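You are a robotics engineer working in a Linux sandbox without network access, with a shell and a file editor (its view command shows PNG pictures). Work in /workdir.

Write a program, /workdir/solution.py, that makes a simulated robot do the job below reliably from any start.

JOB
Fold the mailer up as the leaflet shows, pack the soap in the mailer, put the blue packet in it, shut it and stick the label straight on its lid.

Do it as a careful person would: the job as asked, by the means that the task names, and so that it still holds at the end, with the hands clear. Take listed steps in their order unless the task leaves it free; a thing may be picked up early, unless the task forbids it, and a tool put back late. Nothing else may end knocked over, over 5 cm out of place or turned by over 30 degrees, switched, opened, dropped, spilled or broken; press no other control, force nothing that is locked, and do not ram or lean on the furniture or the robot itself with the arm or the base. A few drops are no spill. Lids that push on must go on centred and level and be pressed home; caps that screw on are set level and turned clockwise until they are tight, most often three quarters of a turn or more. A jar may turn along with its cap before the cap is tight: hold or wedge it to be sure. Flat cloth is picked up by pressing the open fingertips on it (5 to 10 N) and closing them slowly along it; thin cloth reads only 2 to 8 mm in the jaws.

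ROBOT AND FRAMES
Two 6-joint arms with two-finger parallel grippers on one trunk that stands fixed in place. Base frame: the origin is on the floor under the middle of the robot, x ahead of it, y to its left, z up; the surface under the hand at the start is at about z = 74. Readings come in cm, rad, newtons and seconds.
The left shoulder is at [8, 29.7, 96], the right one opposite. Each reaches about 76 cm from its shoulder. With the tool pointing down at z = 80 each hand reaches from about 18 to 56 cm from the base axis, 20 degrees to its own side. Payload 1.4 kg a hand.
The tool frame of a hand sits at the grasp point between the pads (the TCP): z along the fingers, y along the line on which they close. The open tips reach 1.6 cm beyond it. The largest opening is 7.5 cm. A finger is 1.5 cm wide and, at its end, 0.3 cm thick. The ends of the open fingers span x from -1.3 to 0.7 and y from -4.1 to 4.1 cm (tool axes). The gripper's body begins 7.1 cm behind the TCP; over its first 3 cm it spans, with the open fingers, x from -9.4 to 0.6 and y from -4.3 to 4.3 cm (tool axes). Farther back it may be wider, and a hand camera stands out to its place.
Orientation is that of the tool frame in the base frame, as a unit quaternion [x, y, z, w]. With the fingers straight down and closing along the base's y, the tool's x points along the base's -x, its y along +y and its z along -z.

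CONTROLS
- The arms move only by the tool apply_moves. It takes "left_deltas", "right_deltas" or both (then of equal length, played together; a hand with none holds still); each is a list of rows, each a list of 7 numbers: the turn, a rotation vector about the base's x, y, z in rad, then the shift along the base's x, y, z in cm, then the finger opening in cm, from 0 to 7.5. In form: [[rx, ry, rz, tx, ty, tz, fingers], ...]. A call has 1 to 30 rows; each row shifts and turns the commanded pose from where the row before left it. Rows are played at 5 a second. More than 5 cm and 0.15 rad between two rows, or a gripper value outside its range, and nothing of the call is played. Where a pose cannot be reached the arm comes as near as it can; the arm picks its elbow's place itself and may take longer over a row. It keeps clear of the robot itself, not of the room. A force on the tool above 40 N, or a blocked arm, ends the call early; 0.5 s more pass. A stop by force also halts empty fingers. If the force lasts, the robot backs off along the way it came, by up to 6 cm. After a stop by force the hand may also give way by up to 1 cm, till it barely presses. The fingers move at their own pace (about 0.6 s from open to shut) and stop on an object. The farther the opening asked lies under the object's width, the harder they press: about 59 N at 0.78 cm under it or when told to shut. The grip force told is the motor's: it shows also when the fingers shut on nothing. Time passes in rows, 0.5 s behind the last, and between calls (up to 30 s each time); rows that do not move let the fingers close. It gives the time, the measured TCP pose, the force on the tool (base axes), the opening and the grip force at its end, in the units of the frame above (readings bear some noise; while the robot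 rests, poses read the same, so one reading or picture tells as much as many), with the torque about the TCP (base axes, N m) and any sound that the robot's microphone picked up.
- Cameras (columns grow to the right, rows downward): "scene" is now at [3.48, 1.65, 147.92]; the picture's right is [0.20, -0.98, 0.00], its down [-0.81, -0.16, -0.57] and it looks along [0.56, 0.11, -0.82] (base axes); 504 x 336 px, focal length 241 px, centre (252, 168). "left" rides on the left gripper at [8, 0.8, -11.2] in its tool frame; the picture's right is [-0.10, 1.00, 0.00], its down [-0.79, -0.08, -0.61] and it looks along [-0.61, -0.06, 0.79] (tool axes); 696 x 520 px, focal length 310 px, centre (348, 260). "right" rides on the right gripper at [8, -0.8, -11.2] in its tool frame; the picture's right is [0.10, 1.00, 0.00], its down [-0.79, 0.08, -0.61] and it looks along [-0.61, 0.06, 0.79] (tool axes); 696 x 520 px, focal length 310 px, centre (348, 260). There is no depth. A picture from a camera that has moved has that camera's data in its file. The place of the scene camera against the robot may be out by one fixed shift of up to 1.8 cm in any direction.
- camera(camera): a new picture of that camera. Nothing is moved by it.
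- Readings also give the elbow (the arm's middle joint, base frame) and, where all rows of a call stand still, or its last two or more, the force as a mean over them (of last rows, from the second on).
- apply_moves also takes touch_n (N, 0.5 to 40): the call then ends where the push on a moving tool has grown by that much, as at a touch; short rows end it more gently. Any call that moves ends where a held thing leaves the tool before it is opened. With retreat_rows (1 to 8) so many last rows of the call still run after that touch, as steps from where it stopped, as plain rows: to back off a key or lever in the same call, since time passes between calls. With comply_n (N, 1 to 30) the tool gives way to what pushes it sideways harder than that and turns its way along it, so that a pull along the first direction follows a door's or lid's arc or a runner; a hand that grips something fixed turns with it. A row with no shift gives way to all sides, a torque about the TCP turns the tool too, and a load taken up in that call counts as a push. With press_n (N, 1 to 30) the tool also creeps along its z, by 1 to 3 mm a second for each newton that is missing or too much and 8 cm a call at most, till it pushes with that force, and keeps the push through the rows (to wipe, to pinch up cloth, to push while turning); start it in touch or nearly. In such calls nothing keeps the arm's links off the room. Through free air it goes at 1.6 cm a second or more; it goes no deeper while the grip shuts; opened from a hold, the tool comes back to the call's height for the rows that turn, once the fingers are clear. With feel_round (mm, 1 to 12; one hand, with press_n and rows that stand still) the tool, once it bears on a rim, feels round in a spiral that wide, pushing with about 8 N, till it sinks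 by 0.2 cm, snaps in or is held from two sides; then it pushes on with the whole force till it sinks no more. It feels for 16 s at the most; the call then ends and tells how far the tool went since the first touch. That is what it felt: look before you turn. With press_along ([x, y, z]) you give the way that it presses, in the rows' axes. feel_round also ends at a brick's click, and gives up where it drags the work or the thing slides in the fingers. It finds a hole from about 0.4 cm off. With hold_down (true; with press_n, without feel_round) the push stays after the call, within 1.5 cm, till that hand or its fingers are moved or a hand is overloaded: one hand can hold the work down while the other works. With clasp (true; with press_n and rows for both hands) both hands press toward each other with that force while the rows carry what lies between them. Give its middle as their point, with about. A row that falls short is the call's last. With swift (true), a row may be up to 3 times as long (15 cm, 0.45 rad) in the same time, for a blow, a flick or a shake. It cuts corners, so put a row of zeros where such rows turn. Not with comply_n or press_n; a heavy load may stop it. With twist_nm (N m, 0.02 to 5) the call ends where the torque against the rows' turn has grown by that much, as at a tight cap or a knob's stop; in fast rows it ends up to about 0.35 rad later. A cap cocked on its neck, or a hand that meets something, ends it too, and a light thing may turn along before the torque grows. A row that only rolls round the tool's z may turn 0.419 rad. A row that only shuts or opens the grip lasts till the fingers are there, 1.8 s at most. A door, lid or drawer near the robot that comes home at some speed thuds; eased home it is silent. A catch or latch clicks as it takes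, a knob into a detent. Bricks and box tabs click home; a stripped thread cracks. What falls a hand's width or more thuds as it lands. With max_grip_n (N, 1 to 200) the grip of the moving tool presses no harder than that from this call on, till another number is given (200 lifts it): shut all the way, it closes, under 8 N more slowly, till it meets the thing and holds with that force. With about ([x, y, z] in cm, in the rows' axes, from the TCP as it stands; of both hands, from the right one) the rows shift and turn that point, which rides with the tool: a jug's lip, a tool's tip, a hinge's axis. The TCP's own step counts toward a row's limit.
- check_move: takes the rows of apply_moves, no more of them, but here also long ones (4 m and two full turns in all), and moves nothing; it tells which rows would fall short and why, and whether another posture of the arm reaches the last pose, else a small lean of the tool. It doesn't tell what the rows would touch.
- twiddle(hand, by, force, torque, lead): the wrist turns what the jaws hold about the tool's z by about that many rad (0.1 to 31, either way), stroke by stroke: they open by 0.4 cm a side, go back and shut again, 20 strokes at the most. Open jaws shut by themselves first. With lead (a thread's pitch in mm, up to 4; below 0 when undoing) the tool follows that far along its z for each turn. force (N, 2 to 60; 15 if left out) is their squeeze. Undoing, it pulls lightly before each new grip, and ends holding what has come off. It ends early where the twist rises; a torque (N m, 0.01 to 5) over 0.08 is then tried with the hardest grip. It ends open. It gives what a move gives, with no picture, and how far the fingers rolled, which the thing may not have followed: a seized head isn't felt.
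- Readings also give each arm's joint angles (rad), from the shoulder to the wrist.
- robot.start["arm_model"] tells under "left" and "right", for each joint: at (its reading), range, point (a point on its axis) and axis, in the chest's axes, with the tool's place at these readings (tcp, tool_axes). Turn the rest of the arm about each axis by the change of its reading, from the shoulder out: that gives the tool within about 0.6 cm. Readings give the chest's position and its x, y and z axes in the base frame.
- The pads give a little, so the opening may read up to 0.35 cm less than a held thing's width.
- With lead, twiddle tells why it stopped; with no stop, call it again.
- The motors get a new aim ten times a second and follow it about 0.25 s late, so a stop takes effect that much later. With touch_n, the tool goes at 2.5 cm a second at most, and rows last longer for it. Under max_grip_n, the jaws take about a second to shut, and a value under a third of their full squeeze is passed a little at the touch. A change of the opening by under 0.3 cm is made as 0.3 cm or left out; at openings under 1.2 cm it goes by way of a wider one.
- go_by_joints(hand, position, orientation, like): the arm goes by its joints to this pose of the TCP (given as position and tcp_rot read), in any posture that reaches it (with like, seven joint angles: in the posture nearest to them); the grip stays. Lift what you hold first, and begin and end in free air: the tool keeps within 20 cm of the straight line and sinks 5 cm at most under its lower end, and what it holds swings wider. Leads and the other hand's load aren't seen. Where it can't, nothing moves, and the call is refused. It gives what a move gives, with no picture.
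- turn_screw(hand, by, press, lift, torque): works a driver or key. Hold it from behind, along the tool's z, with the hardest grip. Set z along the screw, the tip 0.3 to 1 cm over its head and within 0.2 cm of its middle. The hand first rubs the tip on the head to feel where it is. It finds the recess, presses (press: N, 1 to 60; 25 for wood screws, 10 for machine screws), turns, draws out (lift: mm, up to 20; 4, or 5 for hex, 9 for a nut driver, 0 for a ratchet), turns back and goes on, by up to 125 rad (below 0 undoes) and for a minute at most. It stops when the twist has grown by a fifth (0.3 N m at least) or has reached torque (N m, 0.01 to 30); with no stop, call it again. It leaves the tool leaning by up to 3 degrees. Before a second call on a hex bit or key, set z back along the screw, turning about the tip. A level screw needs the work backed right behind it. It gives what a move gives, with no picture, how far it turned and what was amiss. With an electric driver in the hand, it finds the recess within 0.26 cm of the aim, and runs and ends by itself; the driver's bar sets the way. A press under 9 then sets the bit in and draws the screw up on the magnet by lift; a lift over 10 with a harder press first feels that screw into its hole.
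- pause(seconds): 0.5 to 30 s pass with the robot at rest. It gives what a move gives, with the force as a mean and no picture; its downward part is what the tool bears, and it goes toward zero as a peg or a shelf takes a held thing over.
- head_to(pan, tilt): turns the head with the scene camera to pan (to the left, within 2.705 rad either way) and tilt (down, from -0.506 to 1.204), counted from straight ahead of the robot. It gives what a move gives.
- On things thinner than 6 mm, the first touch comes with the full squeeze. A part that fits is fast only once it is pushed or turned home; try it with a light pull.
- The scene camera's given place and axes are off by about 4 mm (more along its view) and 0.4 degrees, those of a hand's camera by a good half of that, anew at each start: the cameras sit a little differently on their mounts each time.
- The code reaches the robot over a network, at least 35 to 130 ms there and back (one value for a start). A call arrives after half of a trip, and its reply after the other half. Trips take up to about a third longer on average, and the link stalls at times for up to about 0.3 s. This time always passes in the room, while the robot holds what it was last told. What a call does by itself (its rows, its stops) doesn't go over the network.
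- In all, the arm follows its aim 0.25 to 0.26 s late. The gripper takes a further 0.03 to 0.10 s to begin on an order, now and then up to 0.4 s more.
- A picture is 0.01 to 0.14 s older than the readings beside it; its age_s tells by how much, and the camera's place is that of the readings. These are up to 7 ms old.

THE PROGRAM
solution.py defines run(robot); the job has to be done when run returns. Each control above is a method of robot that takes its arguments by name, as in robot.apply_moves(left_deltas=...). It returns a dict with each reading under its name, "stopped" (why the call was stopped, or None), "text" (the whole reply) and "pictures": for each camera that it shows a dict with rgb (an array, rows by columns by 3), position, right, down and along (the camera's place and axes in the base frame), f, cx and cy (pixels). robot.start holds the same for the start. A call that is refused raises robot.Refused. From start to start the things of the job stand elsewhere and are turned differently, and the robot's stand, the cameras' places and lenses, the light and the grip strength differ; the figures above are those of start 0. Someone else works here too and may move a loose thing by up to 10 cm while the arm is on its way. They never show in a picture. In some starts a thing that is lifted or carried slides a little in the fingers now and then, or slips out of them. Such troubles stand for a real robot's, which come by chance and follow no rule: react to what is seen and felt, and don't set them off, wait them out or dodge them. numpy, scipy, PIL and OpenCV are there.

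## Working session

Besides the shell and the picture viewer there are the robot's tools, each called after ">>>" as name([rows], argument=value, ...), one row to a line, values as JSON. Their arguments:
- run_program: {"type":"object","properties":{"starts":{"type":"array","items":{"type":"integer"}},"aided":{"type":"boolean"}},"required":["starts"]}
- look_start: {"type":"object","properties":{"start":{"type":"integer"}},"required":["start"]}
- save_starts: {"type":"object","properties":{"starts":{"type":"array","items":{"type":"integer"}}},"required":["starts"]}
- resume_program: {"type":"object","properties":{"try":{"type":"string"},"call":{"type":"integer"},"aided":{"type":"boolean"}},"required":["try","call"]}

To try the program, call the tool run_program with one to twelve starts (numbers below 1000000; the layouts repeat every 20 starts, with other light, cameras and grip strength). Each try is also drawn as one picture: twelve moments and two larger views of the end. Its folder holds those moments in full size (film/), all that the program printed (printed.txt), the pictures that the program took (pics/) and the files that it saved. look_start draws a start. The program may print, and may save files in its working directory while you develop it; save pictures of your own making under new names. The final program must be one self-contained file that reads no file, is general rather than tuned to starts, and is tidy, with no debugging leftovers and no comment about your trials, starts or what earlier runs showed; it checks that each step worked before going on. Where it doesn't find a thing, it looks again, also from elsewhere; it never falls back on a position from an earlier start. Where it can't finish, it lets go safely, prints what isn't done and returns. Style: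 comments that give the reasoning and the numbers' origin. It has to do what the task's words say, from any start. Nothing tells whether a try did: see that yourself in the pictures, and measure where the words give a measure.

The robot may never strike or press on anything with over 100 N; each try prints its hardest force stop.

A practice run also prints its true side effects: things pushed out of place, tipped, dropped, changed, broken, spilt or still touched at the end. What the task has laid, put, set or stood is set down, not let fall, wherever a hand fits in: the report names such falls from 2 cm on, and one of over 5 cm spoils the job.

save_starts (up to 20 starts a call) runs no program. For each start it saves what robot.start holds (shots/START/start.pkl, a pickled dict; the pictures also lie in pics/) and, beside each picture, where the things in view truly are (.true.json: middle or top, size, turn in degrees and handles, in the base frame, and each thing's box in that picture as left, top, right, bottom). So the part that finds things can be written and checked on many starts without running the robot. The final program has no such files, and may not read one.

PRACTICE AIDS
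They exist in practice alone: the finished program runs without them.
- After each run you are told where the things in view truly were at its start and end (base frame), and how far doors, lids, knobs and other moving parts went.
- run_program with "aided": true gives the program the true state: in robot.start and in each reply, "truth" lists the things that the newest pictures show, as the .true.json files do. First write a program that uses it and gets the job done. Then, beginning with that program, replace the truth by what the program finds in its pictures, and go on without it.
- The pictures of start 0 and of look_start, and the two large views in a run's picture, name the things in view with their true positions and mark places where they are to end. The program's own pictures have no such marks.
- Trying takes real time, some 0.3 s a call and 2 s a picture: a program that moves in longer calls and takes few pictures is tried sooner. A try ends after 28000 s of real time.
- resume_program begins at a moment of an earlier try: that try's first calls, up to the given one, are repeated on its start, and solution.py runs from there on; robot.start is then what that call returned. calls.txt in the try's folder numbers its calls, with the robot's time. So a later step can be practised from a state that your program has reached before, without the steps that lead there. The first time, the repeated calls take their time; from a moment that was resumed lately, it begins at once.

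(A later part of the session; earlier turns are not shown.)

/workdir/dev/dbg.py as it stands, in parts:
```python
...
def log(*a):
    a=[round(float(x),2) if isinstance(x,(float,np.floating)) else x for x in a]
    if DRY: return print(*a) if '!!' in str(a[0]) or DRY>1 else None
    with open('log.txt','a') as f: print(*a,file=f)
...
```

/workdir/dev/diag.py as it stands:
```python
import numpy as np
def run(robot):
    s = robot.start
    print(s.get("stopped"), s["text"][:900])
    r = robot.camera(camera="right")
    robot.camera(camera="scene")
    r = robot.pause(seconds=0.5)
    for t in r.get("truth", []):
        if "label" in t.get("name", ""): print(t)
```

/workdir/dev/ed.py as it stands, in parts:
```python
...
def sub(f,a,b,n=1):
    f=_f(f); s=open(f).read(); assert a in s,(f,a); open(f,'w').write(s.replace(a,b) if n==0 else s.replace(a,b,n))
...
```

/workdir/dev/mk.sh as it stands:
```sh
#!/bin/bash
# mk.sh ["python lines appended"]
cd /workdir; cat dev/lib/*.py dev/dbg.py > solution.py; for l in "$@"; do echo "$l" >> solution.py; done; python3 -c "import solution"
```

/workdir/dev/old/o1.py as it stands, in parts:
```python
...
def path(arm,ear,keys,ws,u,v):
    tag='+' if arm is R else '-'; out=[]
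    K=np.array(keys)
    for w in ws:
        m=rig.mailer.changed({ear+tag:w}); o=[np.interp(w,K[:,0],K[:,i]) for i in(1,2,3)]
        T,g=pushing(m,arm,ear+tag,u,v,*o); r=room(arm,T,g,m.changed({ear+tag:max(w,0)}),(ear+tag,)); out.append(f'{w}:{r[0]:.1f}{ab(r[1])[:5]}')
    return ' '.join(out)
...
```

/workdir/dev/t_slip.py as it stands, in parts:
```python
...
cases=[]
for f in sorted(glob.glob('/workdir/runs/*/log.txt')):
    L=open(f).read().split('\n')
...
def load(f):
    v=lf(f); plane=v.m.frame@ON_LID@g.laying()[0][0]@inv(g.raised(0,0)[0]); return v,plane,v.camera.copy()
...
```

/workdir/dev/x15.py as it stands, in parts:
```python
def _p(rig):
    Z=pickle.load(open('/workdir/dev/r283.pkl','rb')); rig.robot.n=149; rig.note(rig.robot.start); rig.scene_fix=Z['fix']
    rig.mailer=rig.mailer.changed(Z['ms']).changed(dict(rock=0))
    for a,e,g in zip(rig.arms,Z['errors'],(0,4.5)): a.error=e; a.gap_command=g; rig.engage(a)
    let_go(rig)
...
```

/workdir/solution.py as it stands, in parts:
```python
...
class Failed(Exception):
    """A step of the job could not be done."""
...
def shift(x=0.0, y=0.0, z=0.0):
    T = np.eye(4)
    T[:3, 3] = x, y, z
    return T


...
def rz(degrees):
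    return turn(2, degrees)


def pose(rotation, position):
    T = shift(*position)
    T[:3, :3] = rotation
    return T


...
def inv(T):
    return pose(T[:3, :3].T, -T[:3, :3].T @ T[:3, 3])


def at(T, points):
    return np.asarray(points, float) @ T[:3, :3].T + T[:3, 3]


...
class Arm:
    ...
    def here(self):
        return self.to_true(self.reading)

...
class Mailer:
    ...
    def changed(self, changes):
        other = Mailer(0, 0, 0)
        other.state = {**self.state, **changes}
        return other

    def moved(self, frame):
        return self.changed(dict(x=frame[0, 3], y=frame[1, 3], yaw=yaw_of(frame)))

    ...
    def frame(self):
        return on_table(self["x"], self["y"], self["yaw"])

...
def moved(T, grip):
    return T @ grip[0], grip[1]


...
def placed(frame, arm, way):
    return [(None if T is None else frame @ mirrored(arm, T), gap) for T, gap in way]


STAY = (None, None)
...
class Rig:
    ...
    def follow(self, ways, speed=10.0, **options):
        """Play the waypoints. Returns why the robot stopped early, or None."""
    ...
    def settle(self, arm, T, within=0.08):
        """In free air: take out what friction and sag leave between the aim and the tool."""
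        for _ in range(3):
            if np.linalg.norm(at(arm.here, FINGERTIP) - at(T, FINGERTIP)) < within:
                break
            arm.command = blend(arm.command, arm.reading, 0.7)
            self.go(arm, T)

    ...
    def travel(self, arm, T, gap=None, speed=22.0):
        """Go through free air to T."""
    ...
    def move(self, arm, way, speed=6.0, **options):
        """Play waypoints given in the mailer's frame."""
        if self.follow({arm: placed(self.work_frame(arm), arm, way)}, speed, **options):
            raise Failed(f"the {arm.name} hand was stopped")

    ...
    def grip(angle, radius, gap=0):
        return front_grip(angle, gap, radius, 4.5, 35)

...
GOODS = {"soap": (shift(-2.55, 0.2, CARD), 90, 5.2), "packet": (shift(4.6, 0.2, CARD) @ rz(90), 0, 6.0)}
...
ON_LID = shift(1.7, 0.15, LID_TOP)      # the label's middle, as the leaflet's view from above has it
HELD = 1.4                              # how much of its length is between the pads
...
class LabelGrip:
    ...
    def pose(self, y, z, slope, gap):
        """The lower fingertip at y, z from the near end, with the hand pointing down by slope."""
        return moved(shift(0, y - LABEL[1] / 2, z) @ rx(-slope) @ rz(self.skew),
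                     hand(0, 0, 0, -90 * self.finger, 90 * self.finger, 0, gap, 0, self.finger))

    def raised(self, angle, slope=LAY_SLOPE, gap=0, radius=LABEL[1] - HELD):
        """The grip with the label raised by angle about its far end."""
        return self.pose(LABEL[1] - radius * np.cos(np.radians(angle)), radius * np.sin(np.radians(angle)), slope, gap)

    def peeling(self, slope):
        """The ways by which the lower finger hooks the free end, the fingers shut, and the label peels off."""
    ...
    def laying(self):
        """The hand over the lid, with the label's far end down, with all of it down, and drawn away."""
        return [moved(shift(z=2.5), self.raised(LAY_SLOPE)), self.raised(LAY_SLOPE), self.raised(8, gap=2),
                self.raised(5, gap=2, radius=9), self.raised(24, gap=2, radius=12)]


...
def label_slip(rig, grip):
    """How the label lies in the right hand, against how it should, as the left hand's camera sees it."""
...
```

```bash
cd /workdir && cp solution.py dev/diag.py && cp dev/solution_117.py solution.py && md5sum solution.py && ls runs/120_start299/pics runs/120_start299/film && python3 - <<'EOF'
import cv2,glob,numpy as np
f=sorted(glob.glob('/workdir/runs/120_start299/pics/*_right.png'))[-1]; print(f)
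im=cv2.imread(f)[::-1,::-1]
cv2.imwrite('/workdir/v/a.png',cv2.resize(im[120:420,150:550],None,fx=2.5,fy=2.5,interpolation=cv2.INTER_CUBIC))
EOF
```

```text
31ca08beded08994affd661345ba72e8  solution.py
runs/120_start299/film:
00_0s.png
01_39s.png
02_81s.png
03_104s.png
04_152s.png
05_224s.png
06_319s.png
07_459s.png
08_645s.png
09_758s.png
10_888s.png
11_951s.png

runs/120_start299/pics:
592_right.json
592_right.png
593_scene.json
593_scene.png
/workdir/runs/120_start299/pics/592_right.png
```

View /workdir/v/a.png

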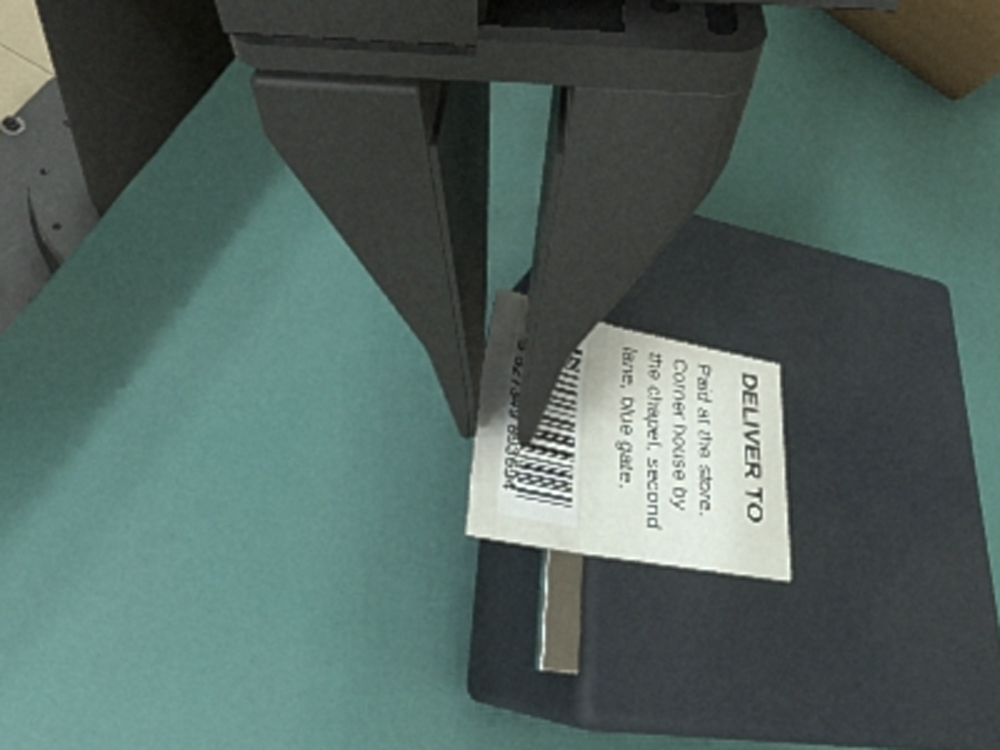

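```bash
cd /workdir && for f in runs/*/log.txt; do grep -H "peel_label:2[0-9] move" $f | tail -3 | sed 's/runs\///; s/\/log.txt//' | cut -c1-110; done | tail -75; ls runs/*/view_*_right.pkl | wc -l
```

```text
082_start100:926 peel_label:25 move R | label=54.6,-24.6,82.2,-110,0
082_start100:928 peel_label:26 move R e0.2,-0.5,0.5 |
082_start100:932 peel_label:27 move R | label=53.9,-24.2,87.7,-109,53
082_start101:952 peel_label:25 move R | label=34.1,-24,82.1,-110,0
082_start101:954 peel_label:26 move R e0.3,-0.3,0.6 F-0,-1,4 | label=34.4,-24.2,82.5,-110,1
082_start101:958 peel_label:27 move R | label=33,-23.8,87.6,-109,57
082_start102:885 peel_label:25 move R e-0.4,-0.1,-0.4 | label=52.3,-25.3,81.9,-88,0
082_start102:887 peel_label:26 move R e0.6,-0.1,0.4 | label=52.7,-25.2,82.5,-88,1
082_start102:891 peel_label:27 move R | label=51.1,-25.2,87.6,-88,58
082_start103:870 peel_label:25 move R e-0.2,0.2,-0.6 |
082_start103:872 peel_label:26 move R e0.5,0.2,0.3 | label=54.6,-26.1,82.4,-86,0
082_start103:876 peel_label:27 move R | label=53.5,-26.1,87.8,-87,48
082_start104:814 peel_label:25 move R | label=42,-20.9,82.3,-69,0
082_start104:816 peel_label:26 move R e0.6,-0.0,0.4 |
082_start104:820 peel_label:27 move R | label=41,-21.1,87.7,-69,57
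082_start105:910 peel_label:25 move R | label=49.4,-33.8,82.1,-103,0
082_start105:912 peel_label:26 move R e0.4,0.2,0.3 |
082_start105:916 peel_label:27 move R | label=48.8,-33.7,87.9,-103,48
082_start108:980 peel_label:25 move R | label=39.8,-30.2,82.1,-97,0
082_start108:982 peel_label:26 move R e0.5,0.2,0.3 | label=40.2,-30.3,82.5,-97,0
082_start108:986 peel_label:27 move R | label=38.7,-30.2,87.9,-97,58
082_start110:961 peel_label:25 move R | label=45,-46.1,82.2,-84,0
082_start110:963 peel_label:26 move R e0.7,-0.1,0.5 | label=45.4,-46.2,82.6,-84,0
082_start110:967 peel_label:27 move R | label=43.8,-46.1,87.8,-84,62
082_start112:904 peel_label:25 move R e-0.4,-0.1,-0.3 | label=53.8,-37,82,-79,0
082_start112:906 peel_label:26 move R e0.4,-0.0,0.6 | label=54.4,-36.9,82.5,-78,1
082_start112:910 peel_label:27 move R | label=52.9,-37.1,87.4,-79,57
082_start116:910 peel_label:25 move R e-0.4,0.0,-0.2 | label=31.7,-42.2,82.1,-96,0
082_start116:913 peel_label:26 move R e0.7,-0.3,0.6 | label=32.5,-42.4,82.6,-95,0
082_start116:917 peel_label:27 move R | label=30.1,-41.9,87.5,-96,67
089_start106:878 peel_label:25 move R | label=57,-36.6,82.3,-128,0
089_start106:880 peel_label:26 move R e0.2,-0.4,0.4 |
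089_start106:884 peel_label:27 move R | label=56.1,-35.9,87.9,-128,63
089_start107:801 peel_label:25 move R | label=52.3,-21.7,82,-82,0
089_start107:803 peel_label:26 move R e0.4,0.1,0.4 | label=52.6,-21.7,82.5,-82,0
089_start107:807 peel_label:27 move R | label=51.4,-21.7,87.9,-82,53
089_start109:898 peel_label:25 move R e-0.6,-0.1,-0.4 | label=45.2,-34.3,81.9,-74,0
089_start109:900 peel_label:26 move R e0.6,0.1,0.5 | label=45.8,-33.9,82.6,-74,0
089_start109:904 peel_label:27 move R | label=44,-34.4,87.7,-74,62
089_start114:836 peel_label:25 move R | label=46.1,-30.4,81.9,-126,0
089_start114:838 peel_label:26 move R e0.1,-0.1,0.5 | label=46.4,-30.6,82.4,-126,1
089_start114:842 peel_label:27 move R | label=45.6,-29.9,87.7,-126,48
089_start115:885 peel_label:25 move R | label=42.3,-24.5,82.1,-113,0
089_start115:887 peel_label:26 move R e0.3,-0.2,0.6 F1,1,4 | label=42.6,-24.6,82.5,-113,0
089_start115:891 peel_label:27 move R | label=41.2,-24,87.4,-113,58
089_start117:895 peel_label:25 move R e-0.3,-0.3,-0.4 | label=36.8,-18,82,-58,0
089_start117:897 peel_label:26 move R | label=36.5,-18.2,82.4,-59,23
089_start117:901 peel_label:27 move R | label=35.6,-18.8,87.8,-59,62
089_start118:868 peel_label:25 move R | label=40.5,-26.2,82.2,-108,0
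089_start118:870 peel_label:26 move R e0.2,-0.2,0.5 |
089_start118:874 peel_label:27 move R | label=39.8,-25.8,88,-108,49
089_start119:892 peel_label:25 move R e-0.4,-0.1,-0.2 | label=33.6,-31.4,82.1,-70,0
089_start119:894 peel_label:26 move R e0.8,0.2,0.5 | label=34.2,-31.1,82.7,-69,1
089_start119:898 peel_label:27 move R | label=31.8,-31.8,87.7,-69,71
089_start123:827 peel_label:25 move R e-0.4,-0.1,-0.3 | label=54.3,-26.1,82,-86,0
089_start123:829 peel_label:26 move R e0.4,-0.1,0.6 | label=54.8,-26.1,82.6,-86,0
089_start123:833 peel_label:27 move R | label=53.4,-26.2,87.7,-86,58
089_start131:860 peel_label:25 move R | label=36.8,-40.1,82.1,-60,0
089_start131:862 peel_label:26 move R e0.4,0.4,0.5 F3,-3,5 | label=37.1,-39.9,82.6,-60,0
089_start131:866 peel_label:27 move R | label=35.8,-40.7,87.6,-59,61
089_start132:989 peel_label:25 move R e-0.3,0.0,-0.4 | label=53.8,-37.1,82,-79,0
089_start132:991 peel_label:26 move R e0.5,-0.0,0.4 | label=54.2,-37,82.5,-79,0
089_start132:995 peel_label:27 move R | label=52.9,-37.2,87.6,-79,58
089_start133:807 peel_label:25 move R | label=32.8,-28.7,82.2,-79,0
089_start133:810 peel_label:26 move R e0.6,-0.3,0.8 F0,-1,6 | label=33.4,-28.9,82.6,-77,0
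089_start133:814 peel_label:27 move R | label=31.3,-28.9,87.3,-79,67
105_start254:890 peel_label:25 move R e-0.4,0.2,-0.2 | label=46.2,-30.4,82.1,-126,0
105_start254:892 peel_label:26 move R e0.1,-0.2,0.6 F1,2,4 | label=46.5,-30.7,82.5,-126,1
105_start254:896 peel_label:27 move R | label=45.3,-29.8,87.5,-126,58
105_start256:917 peel_label:25 move R e-0.6,0.0,-0.3 F-4,1,1 | label=31.7,-42.2,82,-96,0
105_start256:919 peel_label:26 move R e0.7,-0.3,0.5 | label=32.3,-42.3,82.6,-96,0
105_start256:923 peel_label:27 move R | label=30.4,-42,87.8,-96,66
105_start259:917 peel_label:25 move R e-0.4,-0.1,-0.2 | label=33.6,-31.4,82.2,-70,0
105_start259:920 peel_label:26 move R | label=33.3,-31.5,82.6,-70,9
105_start259:924 peel_label:27 move R | label=31.7,-31.9,87.9,-70,71
3404
```

```bash
cd /workdir && sed -n 120,175p dev/dbg.py; sed -n 1,110p dev/lib/d_things.py
```

```text
    return False
TRIES=3; T0=time.time()
def run(robot):
    global find_goods,find_label,find_feeder,T0
    T0=time.time(); find_goods,find_label,find_feeder=map(_found,(find_goods,find_label,find_feeder))
    try:
        global RESUME
        if isinstance(RESUME,list):
            def far(f):
                r=pickle.load(open(f,'rb'))['reply']; return sum(np.abs(np.array(r[k])-robot.start[k]).sum() for k in('left_position','right_position'))+.3*abs(r['time']-robot.start['time'])
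            RESUME=min(RESUME,key=far); log('RESUME',RESUME,far(RESUME))
        rig=restore(robot,RESUME) if RESUME else Rig(Spy(robot)); k0=int(re.search(r'keep_(\d+)',RESUME)[1]) if RESUME else 0
        if PATCH: PATCH(rig)
        for k,(name,step) in enumerate(STEPS):
            if k0<=k<=UNTIL:
                if not attempt(rig,name,step): return log('GAVE UP')
                if k==0: log('SITES',*[f'{n}={T[0,3]:.0f},{T[1,3]:.0f},{yaw_of(T):.0f}' for n,T in rig.sites.items()]); log('BLOCKS',*[f'{n}={b.frame[0,3]:.0f},{b.frame[1,3]:.0f},{yaw_of(b.frame):.0f}/'+'x'.join(f'{x:.0f}' for x in b.size) for n,b in rig.blocks.items()])
                if k==UNTIL: keep(rig,k+1); log('UNTIL call',rig.robot.n)
        log('END',rig.reply['time'],'real',round(time.time()-T0))
    except Exception: log('!! CRASH',''.join(traceback.format_exc().splitlines(True)[-8:]))
# --------------------------------------------------------------------------- the other things
# Sizes as measured in top views.

SIZES = {"soap": (8.3, 5.0, 1.9), "packet": (6.0, 4.2, 1.7), "feeder": (12.0, 11.8, 7.5)}
LABEL = (5.0, 7.5)
FEEDER_FROM_LABEL = shift(y=4.56)       # the label's barcode end juts out 2.4 cm over the feeder


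def rim_pattern(size, step, within, without, hollow=False):
    """+1 on a strip inside a rectangle's edge, and -1 on a strip outside it; if hollow, on one inside too."""
    grid = stencil(np.hypot(*size[:2]) / 2 + 1.5 * without, step)
    core, inner, edge, outer = (grid.draw(rectangle(size, grow - step / 2))
                                for grow in (-within - 0.5 * hollow, -within, 0, without))
    return 2 * edge - 2 * inner + core - outer


def find_rectangle(top_view, size, grid, yaws, hollow=False):
    """Match a rectangle to the votes that top_view(grid) gives: roughly first, then finely."""
    _, (x, y, yaw) = match(top_view(grid), grid, rim_pattern(size, grid.step, 0.7, 1.2, hollow), yaws)
    grid = Grid((x, y), (7.5, 7.5), 0.07)
    pattern = rim_pattern(size, grid.step, 0.65 if hollow else 0.45, 0.6, hollow)
    score, place = match(top_view(grid), grid, pattern, yaw + np.arange(-7, 7.1, 0.5))
    return score, on_table(*place)


def find_goods(view, name, grid=TABLE_MAP, base=0.0, feeder=None):
    """The pose of the soap or the packet, lying at the given height over the table, or None.

    Given the feeder, the white label on it is not taken for the soap.
    """
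    top = TABLE + base + SIZES[name][2]
    span = 2 * int(1.5 * view.f / (view.camera[2, 3] - top)) + 1        # 3 cm, in pixels
    pale = view.pale if feeder is None else view.pale & ~view.within(feeder.corners())

    def soap(grid):
        # Its cream border, 0.65 cm wide, is brighter than the green panel and than what it lies on.
        light = view.top_view(view.light, grid, top)
        ridge = 10 * (light - cv2.GaussianBlur(light, (0, 0), 0.5 / grid.step))
        return np.clip(ridge, -1, view.top_view(pale, grid, top))

    def packet(grid, mask=view.blue):
        mask = cv2.morphologyEx(mask.astype(np.uint8), cv2.MORPH_CLOSE, np.ones((span, span)))
        # Its sides are blue too, or dark in the shade; only its footprint is covered at both heights.
        return 2 * np.minimum(view.top_view(mask, grid, top), view.top_view(mask | view.dark, grid, TABLE + base)) - 1

    def glaring_packet(grid):
        # Glare on it is pale, so pale counts where blue is next to it.
        return packet(grid, view.blue | pale & (cv2.blur(view.blue.astype(np.float32), (span, span)) > 0.04))

    score, place = max((find_rectangle(votes, SIZES[name], grid, range(0, 180, 6), name == "soap")
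                        for votes in ([soap] if name == "soap" else [packet, glaring_packet])), key=lambda fit: fit[0])
    return shift(z=base) @ place if score > 0.45 else None


def find_feeder(view):
    """The feeder's rough pose: a dark square with the white label on its edge."""
    grid = stencil(13, TABLE_MAP.step)
    label, top = grid.draw(rectangle(LABEL, -0.3)), grid.draw(at(FEEDER_FROM_LABEL, rectangle(SIZES["feeder"], -0.3)))
    found = []
    for limit in (-0.5, -0.2, 0.15):        # between black and white, in deep shade and in full light
        shades = (view.pale | view.dark) * np.sign(view.light - limit)
        votes = view.top_view(shades, TABLE_MAP, TABLE + SIZES["feeder"][2])
        found.append(match(votes, TABLE_MAP, label - top * (1 - label), range(-180, 180, 6)))
    score, place = max(found)
    return on_table(*place) @ FEEDER_FROM_LABEL if score > 0.78 else None


def find_label(view, near, height):
    """The pose, at table height, of the label that lies at the given height near a known pose."""
    def votes(grid):
        # It is the brightest thing about: split halfway between it and what lies round it.
        light = view.top_view(np.exp(view.light) * ~(view.table | view.card), grid, TABLE + height)
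        return np.clip(4 * light / max(np.percentile(light, 98), 1.0) - 2.6, -1, 1)

    score, place = find_rectangle(votes, LABEL, Grid(near[:2, 3], (10, 10), 0.2), yaw_of(near) + np.arange(-30, 31, 5))
    return place if score > 0.5 else None


def table_outline(view):
    """The outline of the table top, as far as it is in view."""
    top = cv2.morphologyEx(view.top_view(view.table, TABLE_MAP, TABLE), cv2.MORPH_OPEN, np.ones((7, 7)))
    return cv2.convexHull(TABLE_MAP.xy[top > 0.5].astype(np.float32))[:, 0]


def find_clutter(view, mailer, known):
    """Blocks round whatever else is on the table."""
    hidden = view.cover(mailer)
    for block in known:
        hidden[view.within(block.corners())] = 1
    other = view.top_view(~view.table & (cv2.dilate(hidden, np.ones((7, 7))) == 0), TABLE_MAP, TABLE)
    other = cv2.morphologyEx(other * TABLE_MAP.draw(table_outline(view)), cv2.MORPH_OPEN, np.ones((7, 7)))
    count, parts = cv2.connectedComponents((other > 0.5).astype(np.uint8))
    pale = view.top_view(view.pale, TABLE_MAP, TABLE)
    blocks = []
    for part in range(1, count):
        hull = cv2.convexHull(TABLE_MAP.xy[parts == part].astype(np.float32))
        corners = cv2.approxPolyDP(hull, 0.6, True)[:, 0]
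        # A tall thing's image leans away from the camera; its foot is the side toward the robot.
        foot = min(np.roll(corners, -1, 0) - corners, key=lambda side: side[1])
        turned = rz(np.degrees(np.arctan2(foot[1], foot[0])))
        p = TABLE_MAP.xy[parts == part] @ turned[:2, :2]
        near, depth = p[:, 1].min(), np.ptp(p[:, 1])
        lean, height = 0, 6                                     # folded washing and the like
        if pale[parts == part].mean() > 0.5 and np.ptp(p[:, 0]) > 20:
            lean, height, p = 18, 30, p[p[:, 1] < near + 2.5]   # the leaflet, no wider than its foot
        frame = turned @ shift((p[:, 0].min() + p[:, 0].max()) / 2, near, TABLE) @ rx(-lean) @ shift(y=depth / 2)
        blocks.append(Block(frame, (np.ptp(p[:, 0]), depth, height)))
    return blocks
```

```bash
cd /workdir && dev/mk.sh && cp solution.py dev/sol_dbg.py && cp dev/solution_117.py solution.py && cat > dev/x20.py <<'EOF'
import sys,glob,pickle; sys.path.insert(0,'/workdir/dev')
from sol_dbg import *
ims=[]
for run in ('105_start259','089_start106','089_start131','082_start116'):
    vs=[pickle.load(open(f,'rb')) for f in sorted(glob.glob(f'/workdir/runs/{run}/view_*_right.pkl'))[-6:]]
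    v=[v for v in vs if 'peel' in v['where']][-1]
    t=[t for t in v['truth'] if t['name']=='label'][0]
    L=shift(*t['centre'])@rz(t['yaw']); rgb=cv2.imdecode(v['png'],1)[:,:,::-1]
    X,Y=np.meshgrid(np.arange(-7,7,.025),np.arange(4,-6,-.025))
    P=at(inv(v['camera'])@L,np.c_[X.ravel(),Y.ravel(),0*X.ravel()])
    u=(P[:,0]/P[:,2]*v['f']+v['cx']-.5).reshape(X.shape).astype('f4'); w=(P[:,1]/P[:,2]*v['f']+v['cy']-.5).reshape(X.shape).astype('f4')
    im=cv2.remap(np.ascontiguousarray(rgb),u,w,cv2.INTER_CUBIC)
    for k in range(0,5):
        r=int((4+3.75-k)/.025); cv2.line(im,(0,r),(30,r),(0,255,255),1); cv2.line(im,(520,r),(560,r),(0,255,255),1); cv2.putText(im,str(k),(32,r+4),0,.4,(0,255,255),1)
    print(run,at(inv(L),v['camera'][:3,3]).round(1)); ims.append(im)
cv2.imwrite('/workdir/v/a.png',np.vstack([np.hstack(ims[:2]),np.hstack(ims[2:])]))
EOF
python3 dev/x20.py
```

```text
105_start259 [ 3.6 -8.  16.2]
089_start106 [ 3.7 -9.6 15.3]
089_start131 [ -2.  -12.3  15.1]
082_start116 [ 4.2 -9.4 15.7]
```

View /workdir/v/a.png

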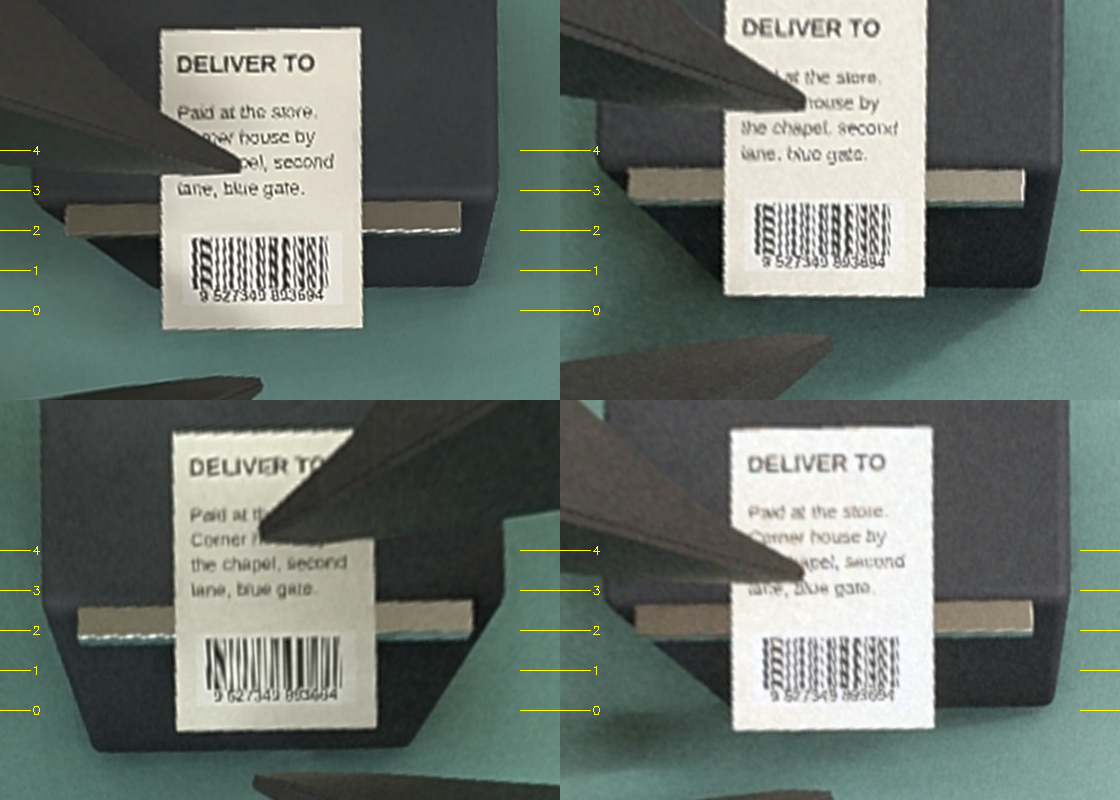

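```bash
cd /workdir && cat dev/ed.py && cat > dev/peel_test.py <<'EOF'

def peel_only(rig):
    real=rig.mailer
    tray={**dict.fromkeys(("front","back","front ear-","back ear-","front ear+","back ear+","side+","rim+","inner+","side-","rim-","inner-","wing+","wing-","tuck","lid"),90)}
    rig.mailer=real.moved(rig.sites["shut"]).changed(tray)
    for n in GOODS: rig.blocks.pop(n,None)
    rig.label_grip=grip=peel_label(rig)
    log('GRIP skew',grip.skew,'finger',grip.finger)
    rig.travel(rig.right,*placed(shift(z=3)@rig.mailer.frame@ON_LID,rig.right,grip.laying())[0],speed=12)
    label_slip(rig,grip)
    r=rig.robot.cam; t=[t for t in r.get('truth',[]) if t['name']=='label']
    if t:
        plane=rig.right.here@inv(grip.raised(0,0)[0]); log('HELD label middle in grip frame',at(inv(plane),t[0]['centre']))
STEPS=(STEPS[0],("peel",peel_only))
EOF
python3 - <<'EOF'
import sys; sys.path.insert(0,'/workdir/dev')
from ed import sub
sub('g_','''        """The ways by which the lower finger hooks the free end, the fingers shut, and the label peels off."""
''','''        """The ways by which the lower finger hooks the free end, and by which the gripped label peels off."""
''')
sub('g_','''        return ([self.pose(y, z, slope, gap) for y, z in hook],
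                [self.pose(HELD, 0.2, slope, max(less, 0)) for less in np.arange(gap - 1, -4, -1)],
''','''        return ([self.pose(y, z, slope, gap) for y, z in hook],
''')
sub('g_','''def peel_label(rig):
''','''def pinch_label(rig, grip, slope):
    """Shut the fingers on the hooked end, and not on the feeder's metal edge 1 cm behind it.

    The hand draws back as they close, and friction leaves it up to 1 cm short of that.
    """
    right = rig.right
    for length in (HELD, HELD - 0.3, HELD - 0.6):
        closing = [grip.pose(length, 0.2, slope, gap) for gap in (1.6, 0.8, 0)]
        rig.move(right, closing[:1], 1.5, max_grip_n=30)
        rig.settle(right, placed(right.anchor, right, closing)[0][0], 0.25)
        stopped = rig.follow({right: placed(right.anchor, right, closing[1:]) + [STAY] * 3}, 5)
        if not stopped and right.gap < 0.15:
            return
    raise Failed("the fingers shut on the feeder's edge")


def peel_label(rig):
''')
sub('g_','''            hook, _, peel = grip.peeling(slope)
''','''            hook, peel = grip.peeling(slope)
''')
sub('g_','''    hook, pinch, peel = grip.peeling(slope)
    rig.move(right, hook, 3)
    rig.move(right, pinch, 5, max_grip_n=30)
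''','''    hook, peel = grip.peeling(slope)
    rig.move(right, hook, 3)
    pinch_label(rig, grip, slope)
''')
EOF
dev/mk.sh && cat dev/peel_test.py >> solution.py && python3 -c "import solution"
```

```text
L='/workdir/dev/lib/'
import glob
def _f(f): return glob.glob(L+f+'*.py')[0] if '/' not in f else f
def sub(f,a,b,n=1):
    f=_f(f); s=open(f).read(); assert a in s,(f,a); open(f,'w').write(s.replace(a,b) if n==0 else s.replace(a,b,n))
def between(f,a,b,new):
    """replace from marker a up to (not including) marker b (None: end)"""
    f=_f(f); s=open(f).read(); i=s.index(a); j=len(s) if b is None else s.index(b,i+1); open(f,'w').write(s[:i]+new+s[j:])
```

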